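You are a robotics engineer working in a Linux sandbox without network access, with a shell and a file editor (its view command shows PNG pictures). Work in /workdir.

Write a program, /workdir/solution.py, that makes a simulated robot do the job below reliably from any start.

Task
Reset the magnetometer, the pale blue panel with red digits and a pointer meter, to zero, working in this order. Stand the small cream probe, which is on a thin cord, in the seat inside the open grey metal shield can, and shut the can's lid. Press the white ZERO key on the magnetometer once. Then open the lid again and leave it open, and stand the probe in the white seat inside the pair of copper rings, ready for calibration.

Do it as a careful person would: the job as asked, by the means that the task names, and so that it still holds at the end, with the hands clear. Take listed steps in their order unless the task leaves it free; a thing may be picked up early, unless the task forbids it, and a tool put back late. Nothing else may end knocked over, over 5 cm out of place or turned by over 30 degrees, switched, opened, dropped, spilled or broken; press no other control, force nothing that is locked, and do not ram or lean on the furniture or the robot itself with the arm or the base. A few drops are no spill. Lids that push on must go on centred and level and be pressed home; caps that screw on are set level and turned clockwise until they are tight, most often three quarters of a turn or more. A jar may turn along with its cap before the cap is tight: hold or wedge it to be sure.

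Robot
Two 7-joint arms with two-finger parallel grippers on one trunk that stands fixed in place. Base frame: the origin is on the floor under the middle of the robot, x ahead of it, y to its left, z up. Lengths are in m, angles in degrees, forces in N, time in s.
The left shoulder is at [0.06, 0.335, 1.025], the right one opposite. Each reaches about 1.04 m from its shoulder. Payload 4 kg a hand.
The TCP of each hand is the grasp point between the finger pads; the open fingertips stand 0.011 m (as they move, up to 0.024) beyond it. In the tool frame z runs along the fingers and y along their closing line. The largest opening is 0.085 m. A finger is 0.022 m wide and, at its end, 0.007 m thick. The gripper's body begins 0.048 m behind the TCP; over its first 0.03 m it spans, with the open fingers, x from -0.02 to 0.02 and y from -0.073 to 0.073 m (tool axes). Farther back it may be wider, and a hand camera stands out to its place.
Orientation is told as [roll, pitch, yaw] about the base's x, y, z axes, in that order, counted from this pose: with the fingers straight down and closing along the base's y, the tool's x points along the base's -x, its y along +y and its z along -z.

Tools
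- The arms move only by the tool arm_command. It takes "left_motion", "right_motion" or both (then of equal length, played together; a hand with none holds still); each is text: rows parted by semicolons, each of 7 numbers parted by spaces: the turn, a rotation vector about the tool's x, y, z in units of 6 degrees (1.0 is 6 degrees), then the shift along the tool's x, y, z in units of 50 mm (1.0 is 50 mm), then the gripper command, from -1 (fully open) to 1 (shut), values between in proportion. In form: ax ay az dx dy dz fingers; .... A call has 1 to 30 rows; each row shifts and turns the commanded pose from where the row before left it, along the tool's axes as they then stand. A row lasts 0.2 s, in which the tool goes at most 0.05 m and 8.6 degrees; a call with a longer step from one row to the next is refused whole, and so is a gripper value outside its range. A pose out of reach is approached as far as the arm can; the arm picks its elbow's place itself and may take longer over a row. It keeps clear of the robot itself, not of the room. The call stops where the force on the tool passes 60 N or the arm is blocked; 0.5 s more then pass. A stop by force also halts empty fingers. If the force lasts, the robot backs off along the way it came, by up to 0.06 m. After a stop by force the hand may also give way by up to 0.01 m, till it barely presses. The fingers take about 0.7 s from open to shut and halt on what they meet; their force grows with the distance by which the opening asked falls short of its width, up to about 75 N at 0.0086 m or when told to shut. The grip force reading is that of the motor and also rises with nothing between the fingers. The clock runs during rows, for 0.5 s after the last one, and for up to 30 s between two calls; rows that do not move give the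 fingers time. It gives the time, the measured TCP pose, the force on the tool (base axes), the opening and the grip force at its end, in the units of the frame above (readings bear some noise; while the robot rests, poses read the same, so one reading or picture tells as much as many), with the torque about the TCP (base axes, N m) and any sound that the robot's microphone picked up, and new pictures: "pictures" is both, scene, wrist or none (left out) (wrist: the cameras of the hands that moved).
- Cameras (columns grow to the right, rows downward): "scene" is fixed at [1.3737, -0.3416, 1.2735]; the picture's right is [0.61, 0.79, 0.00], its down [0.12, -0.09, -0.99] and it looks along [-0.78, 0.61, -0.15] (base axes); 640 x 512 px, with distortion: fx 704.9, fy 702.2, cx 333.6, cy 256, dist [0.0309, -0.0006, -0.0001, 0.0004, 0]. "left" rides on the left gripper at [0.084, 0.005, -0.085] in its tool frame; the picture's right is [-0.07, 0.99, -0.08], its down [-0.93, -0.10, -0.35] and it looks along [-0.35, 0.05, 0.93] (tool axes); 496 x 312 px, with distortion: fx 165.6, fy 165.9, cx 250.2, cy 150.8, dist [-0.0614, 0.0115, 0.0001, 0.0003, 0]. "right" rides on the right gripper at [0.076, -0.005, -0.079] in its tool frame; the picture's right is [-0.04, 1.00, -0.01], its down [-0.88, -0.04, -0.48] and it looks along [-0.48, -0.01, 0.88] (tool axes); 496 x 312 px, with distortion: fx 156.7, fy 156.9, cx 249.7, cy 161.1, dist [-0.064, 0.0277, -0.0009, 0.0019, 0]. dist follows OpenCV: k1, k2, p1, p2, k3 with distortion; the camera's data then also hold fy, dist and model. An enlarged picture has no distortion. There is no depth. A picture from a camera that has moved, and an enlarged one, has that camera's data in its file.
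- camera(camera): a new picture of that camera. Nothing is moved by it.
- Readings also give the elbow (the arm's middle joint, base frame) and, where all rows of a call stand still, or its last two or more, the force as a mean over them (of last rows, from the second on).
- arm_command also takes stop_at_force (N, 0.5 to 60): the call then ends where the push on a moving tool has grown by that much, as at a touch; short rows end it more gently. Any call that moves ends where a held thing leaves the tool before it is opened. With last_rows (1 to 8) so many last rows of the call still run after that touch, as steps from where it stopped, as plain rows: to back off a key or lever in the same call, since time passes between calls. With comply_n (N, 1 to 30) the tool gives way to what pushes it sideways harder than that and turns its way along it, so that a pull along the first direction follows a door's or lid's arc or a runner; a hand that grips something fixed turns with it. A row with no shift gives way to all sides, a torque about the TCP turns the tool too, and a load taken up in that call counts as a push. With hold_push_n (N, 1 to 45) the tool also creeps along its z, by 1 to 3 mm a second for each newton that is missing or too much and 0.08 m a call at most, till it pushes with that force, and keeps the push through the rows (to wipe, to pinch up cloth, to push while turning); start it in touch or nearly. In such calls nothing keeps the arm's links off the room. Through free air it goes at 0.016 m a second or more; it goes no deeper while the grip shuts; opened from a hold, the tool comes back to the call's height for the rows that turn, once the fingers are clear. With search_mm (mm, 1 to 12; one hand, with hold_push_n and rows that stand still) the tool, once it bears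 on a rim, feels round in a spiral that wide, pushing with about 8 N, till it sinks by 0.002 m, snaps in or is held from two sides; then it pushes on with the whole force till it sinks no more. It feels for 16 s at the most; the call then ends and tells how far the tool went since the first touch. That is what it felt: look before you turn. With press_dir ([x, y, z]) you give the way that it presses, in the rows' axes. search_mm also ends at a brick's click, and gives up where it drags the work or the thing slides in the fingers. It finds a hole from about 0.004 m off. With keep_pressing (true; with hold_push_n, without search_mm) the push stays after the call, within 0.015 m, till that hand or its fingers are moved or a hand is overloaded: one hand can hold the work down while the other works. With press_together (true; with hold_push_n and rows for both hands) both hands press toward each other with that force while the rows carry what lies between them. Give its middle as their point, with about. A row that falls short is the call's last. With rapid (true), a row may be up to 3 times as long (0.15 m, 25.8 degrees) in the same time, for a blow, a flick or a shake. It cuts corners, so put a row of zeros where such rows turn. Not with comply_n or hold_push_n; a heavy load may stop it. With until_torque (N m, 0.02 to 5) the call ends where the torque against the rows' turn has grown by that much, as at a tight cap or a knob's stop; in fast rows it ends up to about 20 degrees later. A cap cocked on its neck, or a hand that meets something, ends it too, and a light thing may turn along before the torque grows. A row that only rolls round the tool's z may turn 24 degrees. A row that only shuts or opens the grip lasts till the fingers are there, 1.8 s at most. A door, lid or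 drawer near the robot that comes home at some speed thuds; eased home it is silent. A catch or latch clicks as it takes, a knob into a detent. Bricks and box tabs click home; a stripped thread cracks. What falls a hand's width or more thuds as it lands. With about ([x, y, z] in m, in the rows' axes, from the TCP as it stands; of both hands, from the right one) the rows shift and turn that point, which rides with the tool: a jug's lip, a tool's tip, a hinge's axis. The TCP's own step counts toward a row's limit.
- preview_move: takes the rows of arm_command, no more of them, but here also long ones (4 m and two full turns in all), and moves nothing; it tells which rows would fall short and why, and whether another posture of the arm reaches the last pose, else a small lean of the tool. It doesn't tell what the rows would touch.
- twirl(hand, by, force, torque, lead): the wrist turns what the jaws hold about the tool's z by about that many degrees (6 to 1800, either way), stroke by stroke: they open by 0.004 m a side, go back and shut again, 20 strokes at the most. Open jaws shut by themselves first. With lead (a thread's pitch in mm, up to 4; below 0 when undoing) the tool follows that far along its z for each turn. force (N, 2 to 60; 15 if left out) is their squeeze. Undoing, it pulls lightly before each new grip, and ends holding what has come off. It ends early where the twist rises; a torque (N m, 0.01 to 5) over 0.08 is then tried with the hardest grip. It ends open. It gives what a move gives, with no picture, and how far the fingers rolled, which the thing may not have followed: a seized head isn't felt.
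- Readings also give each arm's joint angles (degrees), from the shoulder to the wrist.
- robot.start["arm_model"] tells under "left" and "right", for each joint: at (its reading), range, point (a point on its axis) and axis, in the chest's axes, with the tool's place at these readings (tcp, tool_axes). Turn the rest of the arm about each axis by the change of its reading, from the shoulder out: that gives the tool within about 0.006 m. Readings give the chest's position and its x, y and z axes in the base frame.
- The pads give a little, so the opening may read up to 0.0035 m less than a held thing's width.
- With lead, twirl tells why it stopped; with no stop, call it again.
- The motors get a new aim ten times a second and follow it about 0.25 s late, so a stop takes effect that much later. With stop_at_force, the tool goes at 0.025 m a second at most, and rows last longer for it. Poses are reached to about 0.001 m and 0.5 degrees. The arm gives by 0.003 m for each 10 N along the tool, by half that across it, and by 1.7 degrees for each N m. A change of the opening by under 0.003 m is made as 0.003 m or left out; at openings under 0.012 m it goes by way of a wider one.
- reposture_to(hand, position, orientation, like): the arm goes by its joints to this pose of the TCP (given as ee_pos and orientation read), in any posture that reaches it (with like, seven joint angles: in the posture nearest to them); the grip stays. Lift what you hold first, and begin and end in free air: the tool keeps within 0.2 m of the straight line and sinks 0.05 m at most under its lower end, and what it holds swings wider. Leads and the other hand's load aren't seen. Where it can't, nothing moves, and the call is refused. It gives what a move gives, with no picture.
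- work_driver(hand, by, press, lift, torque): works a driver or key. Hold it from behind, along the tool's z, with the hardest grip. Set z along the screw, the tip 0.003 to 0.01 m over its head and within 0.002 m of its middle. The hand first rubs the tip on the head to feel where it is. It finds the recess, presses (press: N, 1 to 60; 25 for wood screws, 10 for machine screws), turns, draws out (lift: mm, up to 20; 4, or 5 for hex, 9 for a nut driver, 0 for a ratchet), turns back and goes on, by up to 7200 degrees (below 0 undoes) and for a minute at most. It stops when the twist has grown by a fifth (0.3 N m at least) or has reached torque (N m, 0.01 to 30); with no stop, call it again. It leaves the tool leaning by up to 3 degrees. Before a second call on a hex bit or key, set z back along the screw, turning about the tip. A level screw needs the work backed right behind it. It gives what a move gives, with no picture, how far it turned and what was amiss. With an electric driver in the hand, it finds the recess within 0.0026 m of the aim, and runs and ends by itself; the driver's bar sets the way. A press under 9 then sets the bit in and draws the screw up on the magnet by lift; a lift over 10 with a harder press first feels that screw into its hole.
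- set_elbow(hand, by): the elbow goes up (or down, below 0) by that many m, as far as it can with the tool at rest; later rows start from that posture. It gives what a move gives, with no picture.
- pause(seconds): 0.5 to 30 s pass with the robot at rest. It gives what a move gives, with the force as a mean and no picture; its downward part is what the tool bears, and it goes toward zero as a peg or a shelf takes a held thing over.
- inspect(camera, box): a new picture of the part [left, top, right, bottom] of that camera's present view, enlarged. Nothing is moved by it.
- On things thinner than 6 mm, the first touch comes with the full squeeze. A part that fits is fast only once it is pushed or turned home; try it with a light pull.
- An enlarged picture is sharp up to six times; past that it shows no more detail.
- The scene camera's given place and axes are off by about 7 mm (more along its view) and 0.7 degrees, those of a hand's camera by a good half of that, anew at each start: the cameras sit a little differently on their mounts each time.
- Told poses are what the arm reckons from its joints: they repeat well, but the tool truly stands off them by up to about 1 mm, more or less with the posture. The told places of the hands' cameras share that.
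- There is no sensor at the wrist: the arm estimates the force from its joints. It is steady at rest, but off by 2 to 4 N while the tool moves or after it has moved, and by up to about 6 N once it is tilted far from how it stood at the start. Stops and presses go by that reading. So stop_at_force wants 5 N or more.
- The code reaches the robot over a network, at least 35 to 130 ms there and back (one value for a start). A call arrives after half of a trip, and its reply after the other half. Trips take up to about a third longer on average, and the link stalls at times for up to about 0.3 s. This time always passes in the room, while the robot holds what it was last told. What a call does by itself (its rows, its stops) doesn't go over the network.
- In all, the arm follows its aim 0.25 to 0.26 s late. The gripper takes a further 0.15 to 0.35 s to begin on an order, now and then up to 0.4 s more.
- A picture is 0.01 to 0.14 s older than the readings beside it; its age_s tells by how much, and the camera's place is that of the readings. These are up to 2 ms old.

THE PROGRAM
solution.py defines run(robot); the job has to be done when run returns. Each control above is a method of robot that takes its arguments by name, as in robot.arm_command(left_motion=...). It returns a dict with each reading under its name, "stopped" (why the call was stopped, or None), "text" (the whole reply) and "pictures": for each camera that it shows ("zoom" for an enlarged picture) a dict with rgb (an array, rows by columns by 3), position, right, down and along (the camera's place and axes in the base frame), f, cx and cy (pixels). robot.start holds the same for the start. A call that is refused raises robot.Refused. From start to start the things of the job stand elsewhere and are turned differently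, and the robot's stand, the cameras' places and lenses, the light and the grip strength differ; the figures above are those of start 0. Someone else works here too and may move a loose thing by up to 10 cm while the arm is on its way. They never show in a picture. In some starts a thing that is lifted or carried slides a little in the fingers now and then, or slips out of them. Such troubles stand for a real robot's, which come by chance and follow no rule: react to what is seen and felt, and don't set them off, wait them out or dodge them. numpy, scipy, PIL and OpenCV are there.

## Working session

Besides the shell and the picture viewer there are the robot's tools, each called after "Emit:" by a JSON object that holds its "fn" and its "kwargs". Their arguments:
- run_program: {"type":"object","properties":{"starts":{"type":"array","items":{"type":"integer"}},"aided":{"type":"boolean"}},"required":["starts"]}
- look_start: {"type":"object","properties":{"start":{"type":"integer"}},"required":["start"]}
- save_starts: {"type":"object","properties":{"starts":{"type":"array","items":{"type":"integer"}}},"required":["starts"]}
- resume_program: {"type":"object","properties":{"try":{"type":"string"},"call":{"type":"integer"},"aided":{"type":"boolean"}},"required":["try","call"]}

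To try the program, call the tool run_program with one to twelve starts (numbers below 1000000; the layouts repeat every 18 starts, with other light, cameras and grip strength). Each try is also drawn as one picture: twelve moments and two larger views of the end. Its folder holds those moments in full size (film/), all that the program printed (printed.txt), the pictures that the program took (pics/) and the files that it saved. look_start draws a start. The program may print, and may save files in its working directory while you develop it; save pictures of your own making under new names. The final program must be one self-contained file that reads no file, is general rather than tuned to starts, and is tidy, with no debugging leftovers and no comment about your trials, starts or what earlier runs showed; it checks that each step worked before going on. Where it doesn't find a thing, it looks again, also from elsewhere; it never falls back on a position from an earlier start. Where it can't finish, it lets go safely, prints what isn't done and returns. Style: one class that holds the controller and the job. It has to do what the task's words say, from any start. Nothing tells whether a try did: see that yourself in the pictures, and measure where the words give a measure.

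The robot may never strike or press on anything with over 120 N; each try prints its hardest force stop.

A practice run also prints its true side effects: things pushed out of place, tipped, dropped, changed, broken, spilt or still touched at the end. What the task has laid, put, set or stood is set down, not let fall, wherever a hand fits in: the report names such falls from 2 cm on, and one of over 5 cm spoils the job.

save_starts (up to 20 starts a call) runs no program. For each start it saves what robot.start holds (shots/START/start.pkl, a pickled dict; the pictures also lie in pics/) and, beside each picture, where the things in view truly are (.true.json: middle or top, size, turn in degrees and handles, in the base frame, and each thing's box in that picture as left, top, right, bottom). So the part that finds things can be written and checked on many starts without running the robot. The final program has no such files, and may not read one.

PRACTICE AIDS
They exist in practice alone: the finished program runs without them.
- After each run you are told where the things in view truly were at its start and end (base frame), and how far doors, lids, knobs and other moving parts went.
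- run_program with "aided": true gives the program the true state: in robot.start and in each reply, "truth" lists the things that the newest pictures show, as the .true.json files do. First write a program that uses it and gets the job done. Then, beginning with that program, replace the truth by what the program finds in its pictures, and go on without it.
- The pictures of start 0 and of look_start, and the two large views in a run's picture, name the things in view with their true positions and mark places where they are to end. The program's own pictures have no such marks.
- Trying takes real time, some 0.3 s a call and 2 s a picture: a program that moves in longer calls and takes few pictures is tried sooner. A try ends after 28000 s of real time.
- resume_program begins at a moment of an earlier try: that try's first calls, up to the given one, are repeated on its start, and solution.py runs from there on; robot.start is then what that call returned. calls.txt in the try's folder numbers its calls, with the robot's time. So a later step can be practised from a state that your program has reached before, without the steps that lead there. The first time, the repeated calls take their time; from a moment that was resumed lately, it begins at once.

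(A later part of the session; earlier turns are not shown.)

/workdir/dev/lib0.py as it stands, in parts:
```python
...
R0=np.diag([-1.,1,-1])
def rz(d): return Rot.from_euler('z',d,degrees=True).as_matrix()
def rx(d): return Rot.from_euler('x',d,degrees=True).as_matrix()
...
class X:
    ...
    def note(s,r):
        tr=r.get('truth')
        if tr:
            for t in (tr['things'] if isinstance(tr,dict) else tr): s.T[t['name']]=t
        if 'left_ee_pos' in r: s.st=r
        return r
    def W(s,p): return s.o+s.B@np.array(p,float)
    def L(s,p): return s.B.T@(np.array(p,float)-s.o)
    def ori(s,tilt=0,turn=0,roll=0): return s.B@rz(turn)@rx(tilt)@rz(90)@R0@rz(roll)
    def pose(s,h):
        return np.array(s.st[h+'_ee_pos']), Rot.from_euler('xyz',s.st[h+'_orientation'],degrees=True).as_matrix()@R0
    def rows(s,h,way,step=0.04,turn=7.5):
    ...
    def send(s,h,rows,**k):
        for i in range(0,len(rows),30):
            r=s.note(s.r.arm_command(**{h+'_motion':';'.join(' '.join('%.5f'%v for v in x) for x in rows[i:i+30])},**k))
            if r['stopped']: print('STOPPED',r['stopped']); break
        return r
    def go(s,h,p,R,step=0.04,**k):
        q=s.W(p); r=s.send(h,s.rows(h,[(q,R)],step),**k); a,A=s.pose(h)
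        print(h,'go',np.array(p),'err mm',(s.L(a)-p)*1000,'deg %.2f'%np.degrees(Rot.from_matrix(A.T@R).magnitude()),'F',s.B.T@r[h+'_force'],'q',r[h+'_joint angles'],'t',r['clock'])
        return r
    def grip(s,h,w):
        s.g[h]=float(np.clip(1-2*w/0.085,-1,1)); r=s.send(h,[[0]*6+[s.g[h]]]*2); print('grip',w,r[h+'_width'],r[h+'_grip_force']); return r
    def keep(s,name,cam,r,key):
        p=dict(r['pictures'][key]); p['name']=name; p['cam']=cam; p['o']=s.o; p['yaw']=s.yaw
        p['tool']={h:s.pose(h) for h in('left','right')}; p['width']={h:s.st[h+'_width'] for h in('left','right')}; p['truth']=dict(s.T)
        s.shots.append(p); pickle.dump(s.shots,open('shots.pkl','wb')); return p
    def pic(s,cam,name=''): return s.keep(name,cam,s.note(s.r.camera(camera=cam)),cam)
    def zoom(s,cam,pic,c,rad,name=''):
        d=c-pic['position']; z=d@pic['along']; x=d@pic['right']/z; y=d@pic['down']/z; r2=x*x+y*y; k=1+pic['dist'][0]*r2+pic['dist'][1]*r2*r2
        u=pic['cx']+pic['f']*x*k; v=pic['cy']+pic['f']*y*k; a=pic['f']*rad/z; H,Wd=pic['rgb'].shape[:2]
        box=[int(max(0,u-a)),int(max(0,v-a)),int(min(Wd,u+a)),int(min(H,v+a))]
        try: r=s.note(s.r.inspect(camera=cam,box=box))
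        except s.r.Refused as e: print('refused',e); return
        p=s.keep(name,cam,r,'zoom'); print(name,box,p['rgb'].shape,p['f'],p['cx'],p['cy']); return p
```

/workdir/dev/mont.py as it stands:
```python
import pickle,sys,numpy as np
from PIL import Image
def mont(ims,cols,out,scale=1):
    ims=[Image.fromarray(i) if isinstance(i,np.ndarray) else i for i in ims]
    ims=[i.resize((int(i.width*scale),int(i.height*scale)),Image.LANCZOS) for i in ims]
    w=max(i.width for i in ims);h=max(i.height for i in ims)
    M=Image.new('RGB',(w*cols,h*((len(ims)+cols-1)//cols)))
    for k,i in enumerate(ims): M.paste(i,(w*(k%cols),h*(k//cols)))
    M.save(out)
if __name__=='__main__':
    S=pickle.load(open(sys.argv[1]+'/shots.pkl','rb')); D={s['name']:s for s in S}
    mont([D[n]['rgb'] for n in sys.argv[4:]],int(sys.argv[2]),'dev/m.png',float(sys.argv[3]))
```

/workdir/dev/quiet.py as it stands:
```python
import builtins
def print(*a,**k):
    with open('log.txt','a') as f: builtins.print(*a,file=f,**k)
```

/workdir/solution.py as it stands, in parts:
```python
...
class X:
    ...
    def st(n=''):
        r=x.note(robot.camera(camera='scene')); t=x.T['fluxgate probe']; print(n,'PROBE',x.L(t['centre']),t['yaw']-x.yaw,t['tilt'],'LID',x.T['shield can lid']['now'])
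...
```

```bash
cd /workdir; cat > dev/aid5.py <<'E'
def tip(w): return 0.024-0.0572+np.sqrt(0.0572**2-(w/2-0.006)**2)
def run(robot):
    x=X(robot)
    SH={'left':np.array([.06,.335,1.025]),'right':np.array([.06,-.335,1.025])}
    O=lambda t,turn=0:x.ori(t,turn,180)
    def tcp(p,R,a): return np.array(p)-x.B.T@R[:,2]*a
    def reach(h,p,R): return np.linalg.norm(x.W(p)-R[:,2]*0.309-SH[h])
    cur=[None]
    def use(poses):
        c={h:max(reach(h,p,R) for p,R in poses) for h in SH}; print(c)
        h=cur[0] if cur[0] and c[cur[0]]<0.71 else min(c,key=c.get)
        if h!=cur[0]:
            if cur[0]:
                k=cur[0]; x.go(k,x.L(SH[k]+[.36,0,.17]),rz(180)@R0)
            p,R=x.pose(h); q7=x.st[h+'_joint angles'][6]
            if abs(q7)>100 and h not in done:
                sg=-np.sign(q7)*(1 if h=='left' else -1)
                x.go(h,x.L(p),R@rz(120*sg))
            cur[0]=h
            if h not in done:
                done.add(h); x.g[h]=-1; x.go(h,[.12,-.08,.22],O(50)); p,R=x.pose(h); q=x.pic(h,'calW'); x.zoom(h,q,p+R[:,2]*0.0,.04,'cal')
        return h
    done=set()
    def hz(n,*targets):
        q=x.pic(cur[0],n+'W')
        for m,c,r in targets: x.zoom(cur[0],q,x.W(c),r,n+'_'+m)
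    sp=robot.start['pictures']['scene']
    def sz(n,c,r): x.zoom('scene',sp,x.W(c),r,n)
    def view(c,dist,side,lean,tilt):
        R=O(tilt); cam=np.array(c)+[side,-dist*np.sin(np.radians(lean)),dist*np.cos(np.radians(lean))]
        x.go(cur[0],cam-x.B.T@R@[.08,0,-.082],R)
    def carry(a,b,tilt,top,n):
        R=O(tilt); A=tcp(np.add(a,[0,0,.078]),R,.0275); Bp=tcp(np.add(b,[0,0,.078]),R,.0275); top+=A[2]-a[2]
        h=use([(A,R),(Bp,R),([A[0],A[1],top],R),([Bp[0],Bp[1],top],R)]); x.g[h]=-1
        c=np.add(b,[0,0,.03])
        for i,(sd,ln) in enumerate(((-.05,8),(.06,24))):
            view(c,.29,sd,ln,40); hz(n+'seat%d'%i,('seat',c,.07 if n=='A' else .05),*([('lid',[0,.1,.11],.08)] if n=='A' else []))
        a=x.L(x.T['fluxgate probe']['centre'])-[0,0,.045];A=tcp(np.add(a,[0,0,.078]),R,.0275); c=np.add(a,[0,0,.055]); sz(n+'probeS',c,.07)
        view(c,.3,.07,30,50); hz(n+'p0',('probe',c,.06))
        x.g[h]=1-2*.045/.085; z=x.B.T@R[:,2]
        x.go(h,A-z*.04,R); hz(n+'p1',('probe',c,.045)); x.go(h,A,R,step=.015)
        x.grip(h,0.0)
        x.go(h,[A[0],A[1],top],R); x.go(h,[Bp[0],Bp[1],top],R); x.go(h,Bp+[0,0,.04],R)
        hz(n+'held',('probe',np.add(b,[0,0,.11]),.035)); sz(n+'heldS',np.add(b,[0,0,.06]),.085)
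        d=np.array(b)-x.L(x.T['fluxgate probe']['centre']); d[2]=0; Bp=Bp+d; x.go(h,Bp+[0,0,.036],R)
        x.go(h,Bp-[0,0,.004],R,step=.005,stop_at_force=6); x.grip(h,.04)
        x.go(h,Bp-z*.04,R); c=np.add(b,[0,0,.055]); hz(n+'in',('probe',c,.045)); sz(n+'inS',c,.085); x.go(h,[Bp[0],Bp[1]-.03,.22],R)
    def lidpose(a,tilt):
        R=O(tilt); g=np.array([0,.052,.062])+rx(-a)@[0,-.101-.012,.046]
        return tcp(g,R,tip(.06)-.005),R
    def swing(a0,a1,n):
        tl=lambda a:70-22*a/115
        h=use([lidpose(a,tl(a)) for a in(a0,a1)])
        p,R=lidpose(a0,tl(a0)); x.g[h]=1-2*.075/.085
        out=lambda a:rx(-a)@[0,-.035,0]
        x.go(h,[0,p[1]-.04,.24],R); x.go(h,p+out(a0),R); x.go(h,p,R,step=.01); x.grip(h,.057); sz(n+'grip',p,.05)
        A=np.linspace(a0,a1,5)
        for b0,b1 in zip(A,A[1:]):
            way=[lidpose(a,tl(a)) for a in np.linspace(b0,b1,6)[1:]]
            r=x.send(h,x.rows(h,[(x.W(p),R) for p,R in way])); print('swing',round(b1,1),x.T['shield can lid']['now'],np.round(x.B.T@r[h+'_force'],1),np.round(1000*(x.L(x.pose(h)[0])-way[-1][0]),1),r[h+'_width'],[l for l in r['text'].split('\n') if 'heard' in l])
        p,R=way[-1]; sz(n+'end',p,.05); x.grip(h,.075); x.go(h,p+out(a1),R,step=.02); x.go(h,[0,p[1]-.04,.24],R); x.g[h]=-1
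        c=np.array([0,.052,.062])+rx(-a1)@[0,-.055,.025]; view(c,.28,.04,25,50); hz(n+'after',('lid',c,.08)); sz(n+'afterS',c,.1)
    sz('canS',[0,.04,.05],.13); sz('coilS',[-.26,-.03,.04],.13); sz('keyS',[-.045,.215,.07],.1)
    carry([.21,.08,-.042],[0,0,0],45,.075,'A')
    swing(x.T['shield can lid']['now'],0,'B')
    for i,sd in enumerate((-.06,.06)):
        view([-.045,.215,.07],.3,sd,45,60); hz('key%d'%i,('key',[-.03,.215,.085],.07))
    h=cur[0]; d=np.array([-.045,.215,.07])-x.L(SH[h]); turn=np.clip(np.degrees(np.arctan2(-d[0],d[1])),-15,15)
    R=O(55,turn); K=tcp([-.045,.215,.07],R,.024)-x.B.T@R[:,0]*.008
    h=use([(K,R)]); x.g[h]=1
    x.go(h,K+[0,-.09,.1],R); hz('d0',('disp',[-.08,.222,.15],.06)); x.go(h,K+[0,-.012,0],R,step=.02)
    r=x.go(h,K+[0,.008,0],R,step=.002,stop_at_force=7); print(r['text'][-300:])
    x.go(h,K+[0,-.02,0],R); x.go(h,K+[0,-.09,.1],R)
    for i in range(1,6): hz('d%d'%i,('disp',[-.08,.222,.15],.06)); print(x.note(robot.pause(seconds=1))['clock'])
    swing(0,108,'D')
    carry([0,0,0],[-.26,-.03,.025],38,.185,'E')
E
cat dev/lib0.py dev/quiet.py dev/aid5.py > solution.py; sed -i "s/s.shots.append(p); pickle.dump(s.shots,open('shots.pkl','wb')); return p/s.shots.append(p); return p/" solution.py; echo "    pickle.dump(x.shots,open('shots.pkl','wb'))" >> solution.py
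```

```text
(no output)
```

Emit:
{"fn": "run_program", "kwargs": {"starts": [4,9,17,12,5,11], "aided": true}}

```text
start 4: the program ran to its end; ended at 112 s after 129 calls; force stops 0; side effects: none; picture: runs/009_start4/film.png
truly, at the start (base frame, m): fluxgate probe middle [0.699, 0.402, 0.911], turned -42.0 degrees; shield can seat top [0.489, 0.483, 0.908], turned -42.0 degrees; shield can lid middle [0.552, 0.564, 1.011], turned to 108.9 degrees (shut 0.0, open 115.0); magnetometer zero key middle [0.602, 0.674, 0.978], slid to -0.0 (shut 0.0, open 0.002); calibration coil seat top [0.276, 0.635, 0.933], turned -42.0 degrees; radiation counter volts dial middle [0.552, 0.709, 1.2], turned to -75.0 degrees (shut -75.0, open 75.0); radiation counter count key middle [0.646, 0.634, 1.19], slid to -0.0 (shut 0.0, open 0.002); radiation counter power switch middle [0.474, 0.787, 1.19], turned to -7.0 degrees (shut -7.0, open 7.0); magnetometer coil dial middle [0.529, 0.729, 0.988], turned to -75.0 degrees (shut -75.0, open 75.0); magnetometer scale key middle [0.646, 0.634, 0.978], slid to -0.0 (shut 0.0, open 0.002)
truly, at the end (base frame, m): fluxgate probe middle [0.277, 0.633, 0.978], turned -42.0 degrees; shield can seat top [0.489, 0.483, 0.908], turned -42.0 degrees; shield can lid middle [0.552, 0.563, 1.012], turned to 107.8 degrees (shut 0.0, open 115.0); magnetometer zero key middle [0.602, 0.674, 0.978], slid to -0.0 (shut 0.0, open 0.002); calibration coil seat top [0.276, 0.635, 0.933], turned -42.0 degrees; probe cord middle [0.485, 0.519, 0.996]; radiation counter power switch middle [0.474, 0.787, 1.19], turned to -7.0 degrees (shut -7.0, open 7.0); magnetometer power switch middle [0.466, 0.793, 0.978],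 turned to 7.0 degrees (shut -7.0, open 7.0); radiation counter volts dial middle [0.552, 0.709, 1.2], turned to -75.0 degrees (shut -75.0, open 75.0); magnetometer coil dial middle [0.529, 0.729, 0.988], turned to -75.0 degrees (shut -75.0, open 75.0); ionosonde power switch middle [0.348, 0.901, 0.957], turned to -7.0 degrees (shut -7.0, open 7.0); ionosonde sweep key middle [0.268, 0.976, 0.978], slid to -0.0 (shut 0.0, open 0.002); radiation counter count key middle [0.646, 0.634, 1.19], slid to -0.0 (shut 0.0, open 0.002); magnetometer scale key middle [0.646, 0.634, 0.978], slid to -0.0 (shut 0.0, open 0.002)
truly, parts that move: shield can lid turns from 0 (shut) to 115 (open) degrees: 108.9 at the start, 0 to 110.7 on the way, 107.8 at the end; magnetometer zero key slides from 0 (shut) to 2 (open) mm: -0 at the start, -0 to 1.2 on the way, -0 at the end; radiation counter volts dial turns from -75 (shut) to 75 (open) degrees: -75 at the start, -75 to -75 on the way, -75 at the end; radiation counter count key slides from 0 (shut) to 2 (open) mm: -0 at the start, -0 to -0 on the way, -0 at the end; radiation counter power switch turns from -7 (shut) to 7 (open) degrees: -7 at the start, -7 to -7 on the way, -7 at the end; magnetometer coil dial turns from -75 (shut) to 75 (open) degrees: -75 at the start, -75 to -75 on the way, -75 at the end; magnetometer scale key slides from 0 (shut) to 2 (open) mm: -0 at the start, -0 to -0 on the way, -0 at the end; lead castle lid turns from 0 (shut) to 105 (open) degrees: -0 at the start, -0 to -0 on the way, -0 at the end

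start 9: the program ran to its end; ended at 129 s after 134 calls; force stops 4, the hardest at 86 N; side effects: none; picture: runs/009_start9/film.png
truly, at the start (base frame, m): fluxgate probe middle [0.833, -0.23, 0.912], turned -87.0 degrees; shield can lid middle [0.849, -0.012, 1.006], turned to 115.0 degrees (shut 0.0, open 115.0); magnetometer zero key middle [0.959, 0.031, 0.979], slid to -0.0 (shut 0.0, open 0.002); calibration coil seat top [0.702, 0.235, 0.934], turned -87.0 degrees
truly, at the end (base frame, m): fluxgate probe middle [0.735, -0.046, 0.967], turned -87.0 degrees; shield can seat top [0.744, -0.024, 0.909], turned -87.0 degrees; shield can lid middle [0.845, -0.012, 1.011], turned to 109.1 degrees (shut 0.0, open 115.0); magnetometer zero key middle [0.959, 0.031, 0.979], slid to -0.0 (shut 0.0, open 0.002); calibration coil seat top [0.702, 0.235, 0.934], turned -87.0 degrees; ionosonde power switch middle [0.941, 0.371, 0.957], turned to -7.0 degrees (shut -7.0, open 7.0); magnetometer power switch middle [0.948, 0.211, 0.979], turned to 7.0 degrees (shut -7.0, open 7.0); radiation counter power switch middle [0.948, 0.201, 1.19], turned to -7.0 degrees (shut -7.0, open 7.0); ionosonde sweep key middle [0.938, 0.481, 0.979], slid to -0.0 (shut 0.0, open 0.002); magnetometer coil dial middle [0.946, 0.121, 0.989], turned to -75.0 degrees (shut -75.0, open 75.0); ionosonde drive dial middle [0.926, 0.565, 0.989], turned to -35.0 degrees (shut -35.0, open 35.0); radiation counter volts dial middle [0.948, 0.091, 1.2], turned to -75.0 degrees (shut -75.0, open 75.0)
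truly, parts that move: shield can lid turns from 0 (shut) to 115 (open) degrees: 115 at the start, -0 to 115 on the way, 109.1 at the end; magnetometer zero key slides from 0 (shut) to 2 (open) mm: -0 at the start, -0 to 2 on the way, -0 at the end; radiation counter count key slides from 0 (shut) to 2 (open) mm: -0 at the start, -0 to -0 on the way, -0 at the end; magnetometer scale key slides from 0 (shut) to 2 (open) mm: -0 at the start, -0 to -0 on the way, -0 at the end; radiation counter volts dial turns from -75 (shut) to 75 (open) degrees: -75 at the start, -75 to -75 on the way, -75 at the end; lead castle lid turns from 0 (shut) to 105 (open) degrees: -0 at the start, -0 to -0 on the way, -0 at the end; magnetometer coil dial turns from -75 (shut) to 75 (open) degrees: -75 at the start, -75 to -75 on the way, -75 at the end; radiation counter power switch turns from -7 (shut) to 7 (open) degrees: -7 at the start, -7 to -7 on the way, -7 at the end

start 17: the program ran to its end; ended at 123 s after 129 calls; force stops 2, the hardest at 94 N; side effects: coil is still touched; picture: runs/009_start17/film.png
truly, at the start (base frame, m): fluxgate probe middle [0.44, -0.699, 0.909], turned -132.0 degrees; shield can seat top [0.522, -0.489, 0.906], turned -132.0 degrees; shield can lid middle [0.599, -0.549, 1.013], turned to 103.2 degrees (shut 0.0, open 115.0); magnetometer zero key middle [0.713, -0.602, 0.976], slid to -0.0 (shut 0.0, open 0.002); calibration coil seat top [0.674, -0.276, 0.931], turned -132.0 degrees; radiation counter count key middle [0.673, -0.646, 1.187], slid to -0.0 (shut 0.0, open 0.002); radiation counter volts dial middle [0.747, -0.552, 1.197], turned to -75.0 degrees (shut -75.0, open 75.0); magnetometer scale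 key middle [0.673, -0.646, 0.976], slid to -0.0 (shut 0.0, open 0.002)
truly, at the end (base frame, m): fluxgate probe middle [0.524, -0.489, 0.951], turned -132.0 degrees; shield can seat top [0.522, -0.489, 0.906], turned -132.0 degrees; shield can lid middle [0.525, -0.483, 1.002], turned to -0.0 degrees (shut 0.0, open 115.0); magnetometer zero key middle [0.713, -0.602, 0.976], slid to -0.0 (shut 0.0, open 0.002); calibration coil seat top [0.674, -0.276, 0.931], turned -132.0 degrees; ionosonde power switch middle [0.939, -0.348, 0.954], turned to -7.0 degrees (shut -7.0, open 7.0); magnetometer power switch middle [0.832, -0.467, 0.976], turned to 7.0 degrees (shut -7.0, open 7.0); ionosonde sweep key middle [1.015, -0.268, 0.976], slid to -0.0 (shut 0.0, open 0.002); magnetometer coil dial middle [0.768, -0.529, 0.986], turned to -75.0 degrees (shut -75.0, open 75.0); ionosonde drive dial middle [1.066, -0.2, 0.986], turned to -35.0 degrees (shut -35.0, open 35.0)
truly, parts that move: shield can lid turns from 0 (shut) to 115 (open) degrees: 103.2 at the start, -0 to 103.2 on the way, -0 at the end; magnetometer zero key slides from 0 (shut) to 2 (open) mm: -0 at the start, -0 to 1.2 on the way, -0 at the end; radiation counter count key slides from 0 (shut) to 2 (open) mm: -0 at the start, -0 to -0 on the way, -0 at the end; radiation counter volts dial turns from -75 (shut) to 75 (open) degrees: -75 at the start, -75 to -75 on the way, -75 at the end; magnetometer scale key slides from 0 (shut) to 2 (open) mm: -0 at the start, -0 to -0 on the way, -0 at the end; lead castle lid turns from 0 (shut) to 105 (open) degrees: -0 at the start, -0 to -0 on the way, -0 at the end; magnetometer coil dial turns from -75 (shut) to 75 (open) degrees: -75 at the start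, -75 to -75 on the way, -75 at the end; radiation counter power switch turns from -7 (shut) to 7 (open) degrees: -7 at the start, -7 to -7 on the way, -7 at the end

start 12: the program ran to its end; ended at 124 s after 129 calls; force stops 0; side effects: none; picture: runs/009_start12/film.png
truly, at the start (base frame, m): fluxgate probe middle [0.71, 0.463, 0.906], turned -39.0 degrees; shield can seat top [0.497, 0.534, 0.903], turned -39.0 degrees; shield can lid middle [0.553, 0.614, 1.011], turned to 102.7 degrees (shut 0.0, open 115.0); magnetometer zero key middle [0.6, 0.73, 0.973], slid to -0.0 (shut 0.0, open 0.002); calibration coil seat top [0.277, 0.676, 0.928], turned -39.0 degrees; radiation counter volts dial middle [0.548, 0.762, 1.194], turned to -75.0 degrees (shut -75.0, open 75.0); radiation counter count key middle [0.646, 0.692, 1.184], slid to -0.0 (shut 0.0, open 0.002); radiation counter power switch middle [0.467, 0.836, 1.185], turned to -7.0 degrees (shut -7.0, open 7.0)
truly, at the end (base frame, m): fluxgate probe middle [0.276, 0.674, 0.973], turned -41.0 degrees; shield can seat top [0.497, 0.534, 0.903], turned -39.0 degrees; shield can lid middle [0.555, 0.617, 1.007], turned to 107.8 degrees (shut 0.0, open 115.0); magnetometer zero key middle [0.6, 0.73, 0.973], slid to -0.0 (shut 0.0, open 0.002); calibration coil seat top [0.277, 0.676, 0.928], turned -39.0 degrees; probe cord middle [0.492, 0.571, 0.992]; radiation counter power switch middle [0.467, 0.836, 1.185], turned to -7.0 degrees (shut -7.0, open 7.0); magnetometer power switch middle [0.459, 0.843, 0.973], turned to 7.0 degrees (shut -7.0, open 7.0); radiation counter volts dial middle [0.548, 0.762, 1.194], turned to -75.0 degrees (shut -75.0, open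 75.0); magnetometer coil dial middle [0.525, 0.781, 0.983], turned to -75.0 degrees (shut -75.0, open 75.0); ionosonde power switch middle [0.335, 0.944, 0.952], turned to -7.0 degrees (shut -7.0, open 7.0); ionosonde sweep key middle [0.252, 1.016, 0.973], slid to -0.0 (shut 0.0, open 0.002); radiation counter count key middle [0.646, 0.692, 1.184], slid to -0.0 (shut 0.0, open 0.002); magnetometer scale key middle [0.646, 0.692, 0.973], slid to -0.0 (shut 0.0, open 0.002)
truly, parts that move: shield can lid turns from 0 (shut) to 115 (open) degrees: 102.7 at the start, 2.2 to 108.1 on the way, 107.8 at the end; magnetometer zero key slides from 0 (shut) to 2 (open) mm: -0 at the start, -0 to 1.4 on the way, -0 at the end; radiation counter volts dial turns from -75 (shut) to 75 (open) degrees: -75 at the start, -75 to -75 on the way, -75 at the end; radiation counter count key slides from 0 (shut) to 2 (open) mm: -0 at the start, -0 to -0 on the way, -0 at the end; radiation counter power switch turns from -7 (shut) to 7 (open) degrees: -7 at the start, -7 to -7 on the way, -7 at the end; magnetometer scale key slides from 0 (shut) to 2 (open) mm: -0 at the start, -0 to -0 on the way, -0 at the end; lead castle lid turns from 0 (shut) to 105 (open) degrees: -0 at the start, -0 to -0 on the way, -0 at the end; magnetometer coil dial turns from -75 (shut) to 75 (open) degrees: -75 at the start, -75 to -75 on the way, -75 at the end

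start 5: the program ran to its end; ended at 116 s after 134 calls; force stops 11, the hardest at 133 N; side effects: shield lid is still touched; picture: runs/009_start5/film.png
truly, at the start (base frame, m): fluxgate probe middle [0.804, -0.231, 0.899], turned -91.0 degrees; shield can lid middle [0.826, -0.014, 1.001], turned to 106.2 degrees (shut 0.0, open 115.0); magnetometer zero key middle [0.944, 0.022, 0.966], slid to -0.0 (shut 0.0, open 0.002); calibration coil seat top [0.699, 0.24, 0.921], turned -91.0 degrees
truly, at the end (base frame, m): fluxgate probe middle [0.728, -0.021, 0.941], turned -91.0 degrees; shield can lid middle [0.725, -0.013, 0.992], turned to -0.0 degrees (shut 0.0, open 115.0); magnetometer zero key middle [0.944, 0.022, 0.966], slid to -0.0 (shut 0.0, open 0.002); magnetometer coil dial middle [0.937, 0.112, 0.976], turned to -75.0 degrees (shut -75.0, open 75.0); magnetometer scale key middle [0.944, -0.038, 0.966], slid to -0.0 (shut 0.0, open 0.002); probe cord middle [0.789, -0.175, 0.883]; radiation counter volts dial middle [0.937, 0.082, 1.187], turned to -75.0 degrees (shut -75.0, open 75.0); radiation counter count key middle [0.944, -0.038, 1.177], slid to -0.0 (shut 0.0, open 0.002); radiation counter power switch middle [0.943, 0.192, 1.177], turned to -7.0 degrees (shut -7.0, open 7.0); ionosonde power switch middle [0.945, 0.362, 0.944], turned to -7.0 degrees (shut -7.0, open 7.0); ionosonde sweep key middle [0.949, 0.472, 0.966], slid to -0.0 (shut 0.0, open 0.002)
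truly, parts that move: shield can lid turns from 0 (shut) to 115 (open) degrees: 106.2 at the start, -0 to 107.5 on the way, -0 at the end; magnetometer zero key slides from 0 (shut) to 2 (open) mm: -0 at the start, -0 to 2 on the way, -0 at the end; radiation counter count key slides from 0 (shut) to 2 (open) mm: -0 at the start, -0 to -0 on the way, -0 at the end; magnetometer scale key slides from 0 (shut) to 2 (open) mm: -0 at the start, -0 to -0 on the way, -0 at the end; radiation counter volts dial turns from -75 (shut) to 75 (open) degrees: -75 at the start, -75 to -75 on the way, -75 at the end; lead castle lid turns from 0 (shut) to 105 (open) degrees: -0 at the start, -0 to -0 on the way, -0 at the end; magnetometer coil dial turns from -75 (shut) to 75 (open) degrees: -75 at the start, -75 to -75 on the way, -75 at the end; radiation counter power switch turns from -7 (shut) to 7 (open) degrees: -7 at the start, -7 to -7 on the way, -7 at the end

start 11: the program ran to its end; ended at 125 s after 134 calls; force stops 3, the hardest at 88 N; side effects: none; picture: runs/009_start11/film.png
truly, at the start (base frame, m): fluxgate probe middle [0.79, -0.24, 0.909], turned -87.0 degrees; shield can lid middle [0.798, -0.022, 1.01], turned to 106.8 degrees (shut 0.0, open 115.0); magnetometer zero key middle [0.912, 0.022, 0.976], slid to -0.0 (shut 0.0, open 0.002); calibration coil seat top [0.653, 0.222, 0.931], turned -87.0 degrees
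truly, at the end (base frame, m): fluxgate probe middle [0.635, 0.221, 0.992], turned -77.0 degrees; shield can lid middle [0.8, -0.022, 1.007], turned to 110.3 degrees (shut 0.0, open 115.0); magnetometer zero key middle [0.912, 0.022, 0.976], slid to -0.0 (shut 0.0, open 0.002); calibration coil seat top [0.653, 0.222, 0.931], turned -87.0 degrees; probe cord middle [0.721, -0.012, 0.99]; radiation counter power switch middle [0.9, 0.192, 1.187], turned to -7.0 degrees (shut -7.0, open 7.0); magnetometer power switch middle [0.899, 0.202, 0.976], turned to 7.0 degrees (shut -7.0, open 7.0); radiation counter volts dial middle [0.9, 0.082, 1.197], turned to -75.0 degrees (shut -75.0, open 75.0); magnetometer coil dial middle [0.899, 0.112, 0.986], turned to -75.0 degrees (shut -75.0, open 75.0); ionosonde power switch middle [0.89, 0.362, 0.954], turned to -7.0 degrees (shut -7.0, open 7.0); ionosonde sweep key middle [0.886, 0.472, 0.976], slid to -0.0 (shut 0.0, open 0.002); radiation counter count key middle [0.916, -0.038, 1.187], slid to -0.0 (shut 0.0, open 0.002); lead castle lid middle [0.705, -0.516, 0.968], turned to -0.0 degrees (shut 0.0, open 105.0); magnetometer scale key middle [0.916, -0.038, 0.976], slid to -0.0 (shut 0.0, open 0.002); ionosonde drive dial middle [0.873, 0.556, 0.986], turned to -35.0 degrees (shut -35.0, open 35.0)
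truly, parts that move: shield can lid turns from 0 (shut) to 115 (open) degrees: 106.8 at the start, 0 to 110.3 on the way, 110.3 at the end; magnetometer zero key slides from 0 (shut) to 2 (open) mm: -0 at the start, -0 to 1.3 on the way, -0 at the end; radiation counter count key slides from 0 (shut) to 2 (open) mm: -0 at the start, -0 to -0 on the way, -0 at the end; magnetometer scale key slides from 0 (shut) to 2 (open) mm: -0 at the start, -0 to -0 on the way, -0 at the end; radiation counter volts dial turns from -75 (shut) to 75 (open) degrees: -75 at the start, -75 to -75 on the way, -75 at the end; lead castle lid turns from 0 (shut) to 105 (open) degrees: -0 at the start, -0 to -0 on the way, -0 at the end; magnetometer coil dial turns from -75 (shut) to 75 (open) degrees: -75 at the start, -75 to -75 on the way, -75 at the end; radiation counter power switch turns from -7 (shut) to 7 (open) degrees: -7 at the start, -7 to -7 on the way, -7 at the end
```

```bash
cd /workdir; for s in 4 9 17; do grep -e swing -e heard runs/008_start$s/log.txt; done; python3 dev/mont.py runs/008_start4 4 0.9 cal Aseat0_seat Aseat1_lid Ap0_probe Ap1_probe Aheld_probe Bafter_lid key0_key d1_disp d5_disp Eseat0_seat Eheld_probe
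```

```text
grep: runs/008_start4/log.txt: No such file or directory
grep: runs/008_start9/log.txt: No such file or directory
grep: runs/008_start17/log.txt: No such file or directory
Traceback (most recent call last):
  File "/workdir/dev/mont.py", line 11, in <module>
    S=pickle.load(open(sys.argv[1]+'/shots.pkl','rb')); D={s['name']:s for s in S}
                  ~~~~^^^^^^^^^^^^^^^^^^^^^^^^^^^^^^^
FileNotFoundError: [Errno 2] No such file or directory: 'runs/008_start4/shots.pkl'
```

View /workdir/dev/m.png

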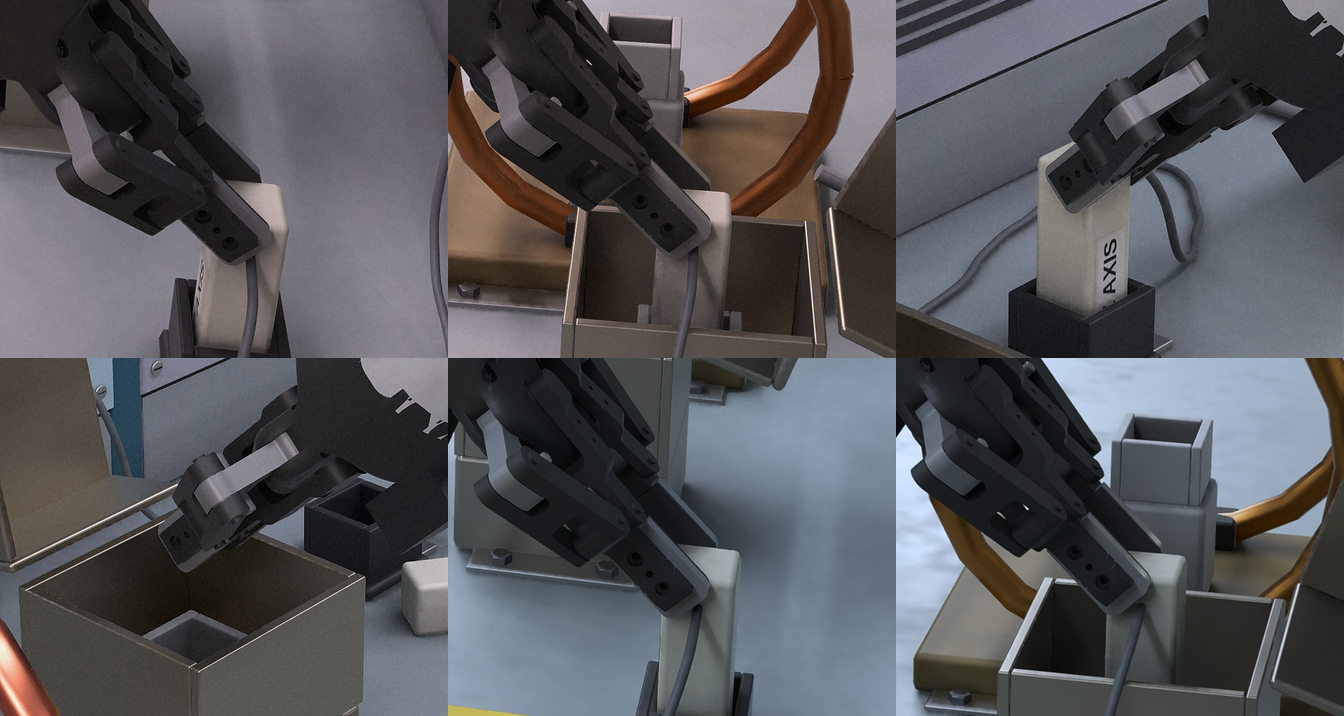

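```bash
cd /workdir; for s in 4 12; do grep -e swing -e heard runs/009_start$s/log.txt; done; for s in 9 17 5 11; do echo == $s; grep -v "(512\|(312" runs/009_start$s/log.txt | grep -m1 -B3 -A2 -E "STOPPED.*(pass|exceed|block|over)" | cut -c1-200; done; grep swing runs/009_start17/log.txt | tail -4; python3 dev/mont.py runs/009_start4 4 0.9 cal Aseat0_seat Aseat1_lid Ap0_probe Ap1_probe Aheld_probe Bafter_lid key0_key d1_disp d5_disp Eseat0_seat Eheld_probe
```

```text
swing 81.7 83.2 [0.3 0.8 0.9] [-0.1 -0.2  1.3] 0.0598 []
swing 54.4 55.9 [-2.  -2.3  6.2] [-0.2 -0.8  2.1] 0.0598 []
swing 27.2 28.4 [-3.2 -6.6  9. ] [ 0.1 -1.6  1.6] 0.0598 []
swing 0.0 0.4 [ -4.3 -14.4   8.3] [-0.2 -2.8  0.2] 0.0598 ['heard: click']
heard: click
swing 27.0 28.1 [-1.5 -3.6 -4.6] [-0.3  1.4 -0.9] 0.0598 []
swing 54.0 54.3 [  1.    0.7 -19.7] [ 0.2 -1.2 -2.7] 0.0598 []
swing 81.0 80.4 [  0.4 -10.  -18.8] [-0.2 -4.6  0.5] 0.0598 []
swing 108.0 108.9 [ -0.7 -16.2 -13.4] [ 0.  -1.3  1.2] 0.0598 []
swing 77.0 79.6 [1.9 1.9 0.5] [-0.3 -0.5  1.6] 0.06 []
swing 51.4 54.6 [ 0.4 -1.3  7.3] [-0.6  0.   2.6] 0.06 []
swing 25.7 28.0 [-1.7 -8.6 12. ] [-0.4 -3.5  1.9] 0.06 []
swing 0.0 2.2 [ -2.4 -14.8  10.2] [-0.6 -2.6  0.1] 0.06 []
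heard: click
swing 27.0 28.5 [ 0.9  4.  -8.2] [-0.6  0.6 -3. ] 0.06 []
swing 54.0 55.4 [  4.7   1.1 -18.8] [-0.5 -0.6 -3.3] 0.06 []
swing 81.0 81.0 [  0.8  -5.7 -24.2] [-0.  -3.2  4.2] 0.06 []
swing 108.0 108.1 [ -0.1  -9.9 -12.7] [ 0.2 -1.2  6.3] 0.06 []
== 9
heard: click
stopped in row 9 (right hand): the force on the tool changed by as much as was asked; the commanded pose now lies on the row's line, as far along as the tool got
right go [-0.0387  0.1716  0.0772] err mm [ 0.5545  4.2894 -0.9126] deg 0.23 F [-1.705   9.5023 -1.1   ] q [27.5, 60.8, 11.6, 41.7, -6.8, 23.3, -4.5] t 62.5
STOPPED stopped in row 3 (right hand): the force on the tool passed its limit at 86 N (the readings are from after the stop); the commanded pose is now the measured one
right go [-0.0387  0.1016  0.1772] err mm [  2.8692  64.9555 -91.6126] deg 4.11 F [0.4727 1.3771 4.3   ] q [28.5, 60.7, 13.7, 37.5, -6.3, 31.6, -7.3] t 63.5
65.2
== 17
heard: click, click
stopped in row 9 (right hand): the force on the tool changed by as much as was asked; the commanded pose now lies on the row's line, as far along as the tool got
right go [-0.0387  0.1716  0.0772] err mm [ 0.9739  5.8891 -0.3126] deg 0.28 F [-0.8939  8.6146 -1.9   ] q [20.0, 40.2, 59.6, 110.3, -123.2, 27.1, 99.9] t 64.0
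STOPPED stopped in row 3 (right hand): the force on the tool passed its limit at 93 N (the readings are from after the stop); the commanded pose is now the measured one
right go [-0.0387  0.1016  0.1772] err mm [  1.5696  71.0429 -84.2126] deg 2.84 F [-0.2603  0.4385  4.2   ] q [23.1, 39.8, 62.9, 111.4, -124.8, 27.0, 102.4] t 65.0
66.8
== 5
heard: click
stopped in row 10 (right hand): the force on the tool changed by as much as was asked; the commanded pose now lies on the row's line, as far along as the tool got
right go [-0.0387  0.1716  0.0772] err mm [ 1.5391  5.2921 -0.5126] deg 0.34 F [-3.6949 11.1372 -1.5   ] q [22.2, 59.5, -9.0, 47.5, -138.5, -23.0, 139.7] t 67.6
STOPPED stopped in row 3 (right hand): the force on the tool passed its limit at 60 N (the readings are from after the stop); the commanded pose is now the measured one
right go [-0.0387  0.1016  0.1772] err mm [   4.6561   74.3463 -100.7126] deg 1.66 F [-4.6756 10.0199 -3.2   ] q [22.9, 59.3, -7.9, 47.6, -137.3, -24.0, 137.2] t 68.6
70.3
== 11
heard: click
stopped in row 10 (right hand): the force on the tool changed by as much as was asked; the commanded pose now lies on the row's line, as far along as the tool got
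right go [-0.0387  0.1716  0.0772] err mm [1.2535 4.2528 0.2874] deg 0.41 F [-1.0474  6.7641  1.3   ] q [21.6, 53.4, -7.5, 59.1, -139.1, -15.6, 140.6] t 59.7
STOPPED stopped in row 3 (right hand): the force on the tool passed its limit at 88 N (the readings are from after the stop); the commanded pose is now the measured one
right go [-0.0387  0.1016  0.1772] err mm [  5.2167  73.4443 -97.4126] deg 2.19 F [-2.1045  9.5232  3.7   ] q [20.6, 53.7, -10.9, 56.9, -136.4, -20.6, 139.1] t 61.2
62.9
swing 27.0 -0.0 [-0.7 -4.6 -0.8] [-0.2  0.3 -0.4] 0.0572 []
swing 54.0 -0.0 [ 0.7 -3.3 -0.6] [0.3 0.2 0.6] 0.0572 []
swing 81.0 -0.0 [-0.5 -3.7 -0.3] [ 0.  -0.  -0.6] 0.0572 []
swing 108.0 -0.0 [-0.8 -3.1 -1. ] [ 0.7 -0.1  0.1] 0.0572 []
```

View /workdir/dev/m.png

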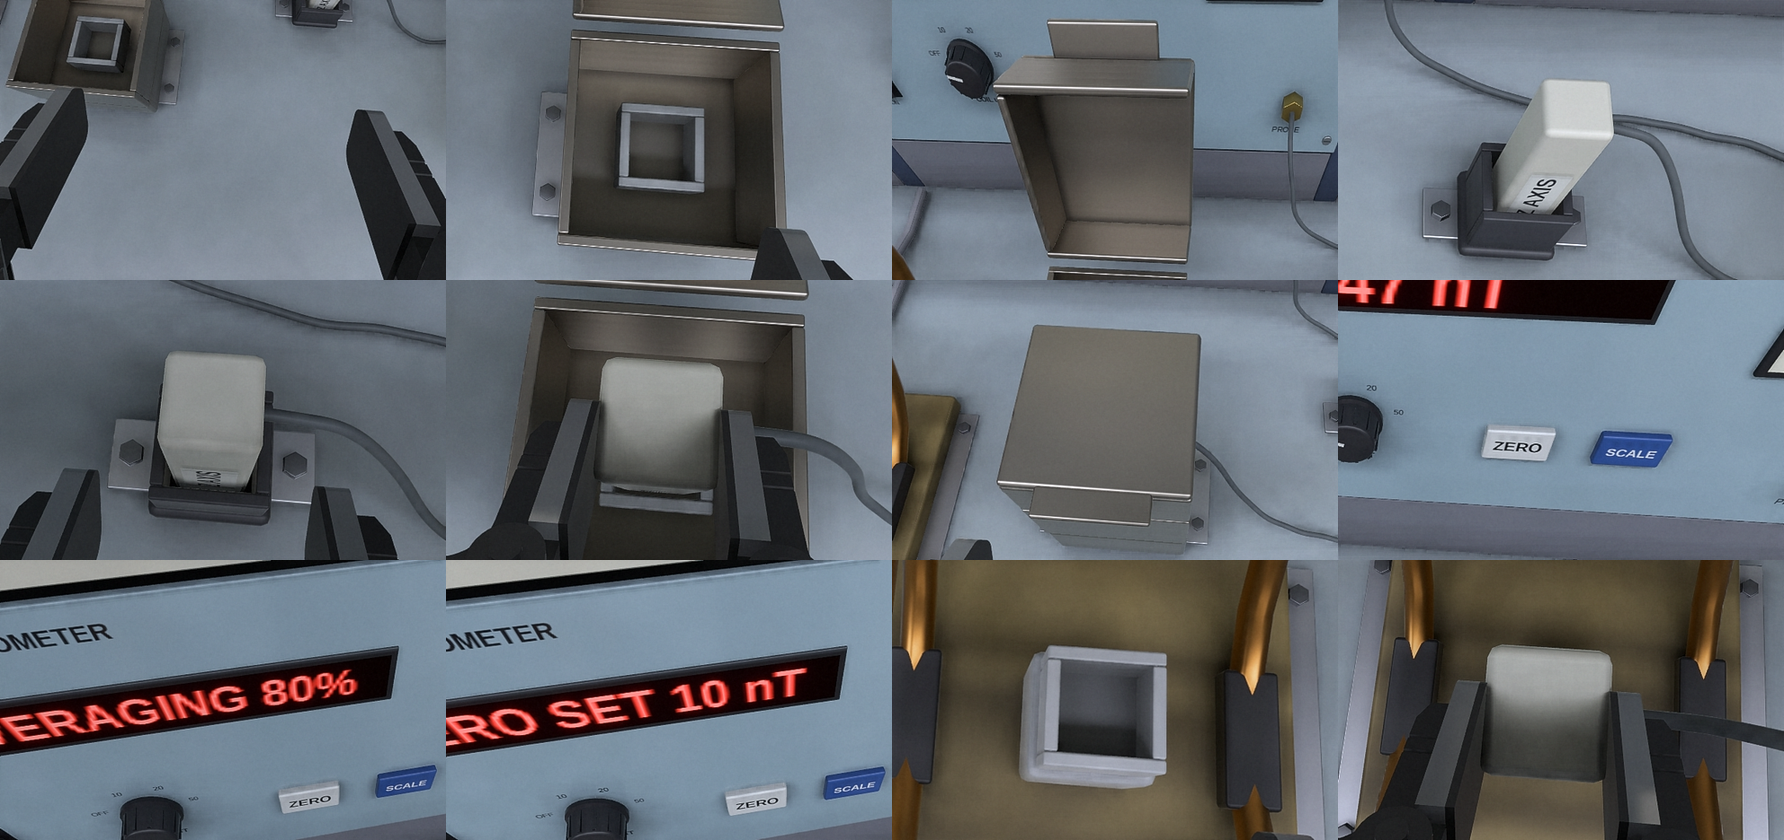

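```bash
cd /workdir; python3 - <<'E'
import sys,pickle; sys.path.insert(0,'dev')
from mont import mont
ims=[]
for s in (4,12):
    D={p['name']:p for p in pickle.load(open(f'runs/009_start{s}/shots.pkl','rb'))}
    ims+=[D[f'd{i}_disp']['rgb'][60:220] for i in range(6)]
mont(ims,6,'dev/m.png',.5)
D={p['name']:p for p in pickle.load(open(f'runs/009_start11/shots.pkl','rb'))}
mont([D[n]['rgb'] for n in('Bgrip','Bend','Dgrip','AheldS','EheldS','EinS')],3,'dev/m2.png',.7)
E
grep -v "(512\|(312" runs/009_start4/log.txt | grep -B8 -A10 "^heard" | cut -c1-70,150-200 | tail -19; grep -v "(512\|(312" runs/009_start11/log.txt | tail -8 | cut -c1-190
```

```text
{'left': np.float64(0.3849437488885949), 'right': np.float64(0.9208156
left go [-0.0513  0.1016  0.1772] err mm [ 0.141   0.189  -0.5126] deg] t 53.2
left go [-0.0513  0.1796  0.0772] err mm [-0.7534 -0.3005  0.3874] deg20.2] t 55.4
STOPPED stopped in row 10 (left hand): the force on the tool changed blong as the tool got
left go [-0.0513  0.1996  0.0772] err mm [ 0.0617 -8.8015  0.5874] deg18.4] t 58.0
0.0, -130.0]
chest position: [0.0, 0.0, 1.0246]
chest axes: [[1.0, 0.0, 0.0001], [0.0, 1.0, 0.0001], [-0.0001, -0.0001
heard: click
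stopped in row 10 (left hand): the force on the tool changed by as mucthe tool got
left go [-0.0513  0.1716  0.0772] err mm [ 0.1846  1.2777 -0.7126] deg19.8] t 59.5
left go [-0.0513  0.1016  0.1772] err mm [-0.1041 -0.4354  0.6874] deg] t 61.3
63.0
64.6
66.3
68.0
69.7
{'left': np.float64(0.4362265821089236), 'right': np.float64(0.8510738
left go [ 0.     -0.1139  0.24  ] err mm [ 0.0147 -0.0093 -0.1   ] deg06.7] t 71.6
left go [-0.26   -0.0469  0.2847] err mm [-0.4542 -0.3743 -0.8703] deg 0.10 F [-0.3838  0.3205 -1.    ] q [18.5, 12.3, 2.5, 78.2, 13.9, 54.0, -23.8] t 118.1
left go [-0.26   -0.0469  0.1647] err mm [ 0.4498 -0.3215 -0.0703] deg 0.13 F [-0.6201 -0.3681  0.8   ] q [20.1, 15.4, 4.4, 96.2, 19.0, 33.7, -31.8] t 119.4
left go [-0.2603 -0.0454  0.1607] err mm [-0.4656  0.3222 -0.3703] deg 0.22 F [-1.1194 -0.3419  0.2   ] q [19.8, 15.9, 4.4, 96.3, 18.9, 33.1, -31.7] t 120.4
STOPPED stopped in row 4 (left hand): the force on the tool changed by as much as was asked; the commanded pose now lies on the row's line, as far along as the tool got
left go [-0.2603 -0.0454  0.1207] err mm [ 0.1231  0.0911 35.1297] deg 0.19 F [-1.3244 -0.4313  2.4   ] q [20.3, 16.0, 4.9, 97.2, 19.7, 31.9, -32.8] t 121.7
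grip 0.04 0.0396 0.1
left go [-0.2603 -0.07    0.1562] err mm [-0.9856 -0.2586  0.4093] deg 0.22 F [-1.5978  0.0837 -0.3   ] q [22.2, 12.9, 5.6, 101.3, 21.6, 31.3, -35.4] t 124.0
left go [-0.2603 -0.0754  0.22  ] err mm [ 0.8813  0.611  -0.1   ] deg 0.47 F [-0.6781  0.4361  0.1   ] q [21.3, 10.0, 3.8, 92.5, 17.8, 43.2, -30.0] t 125.2
```

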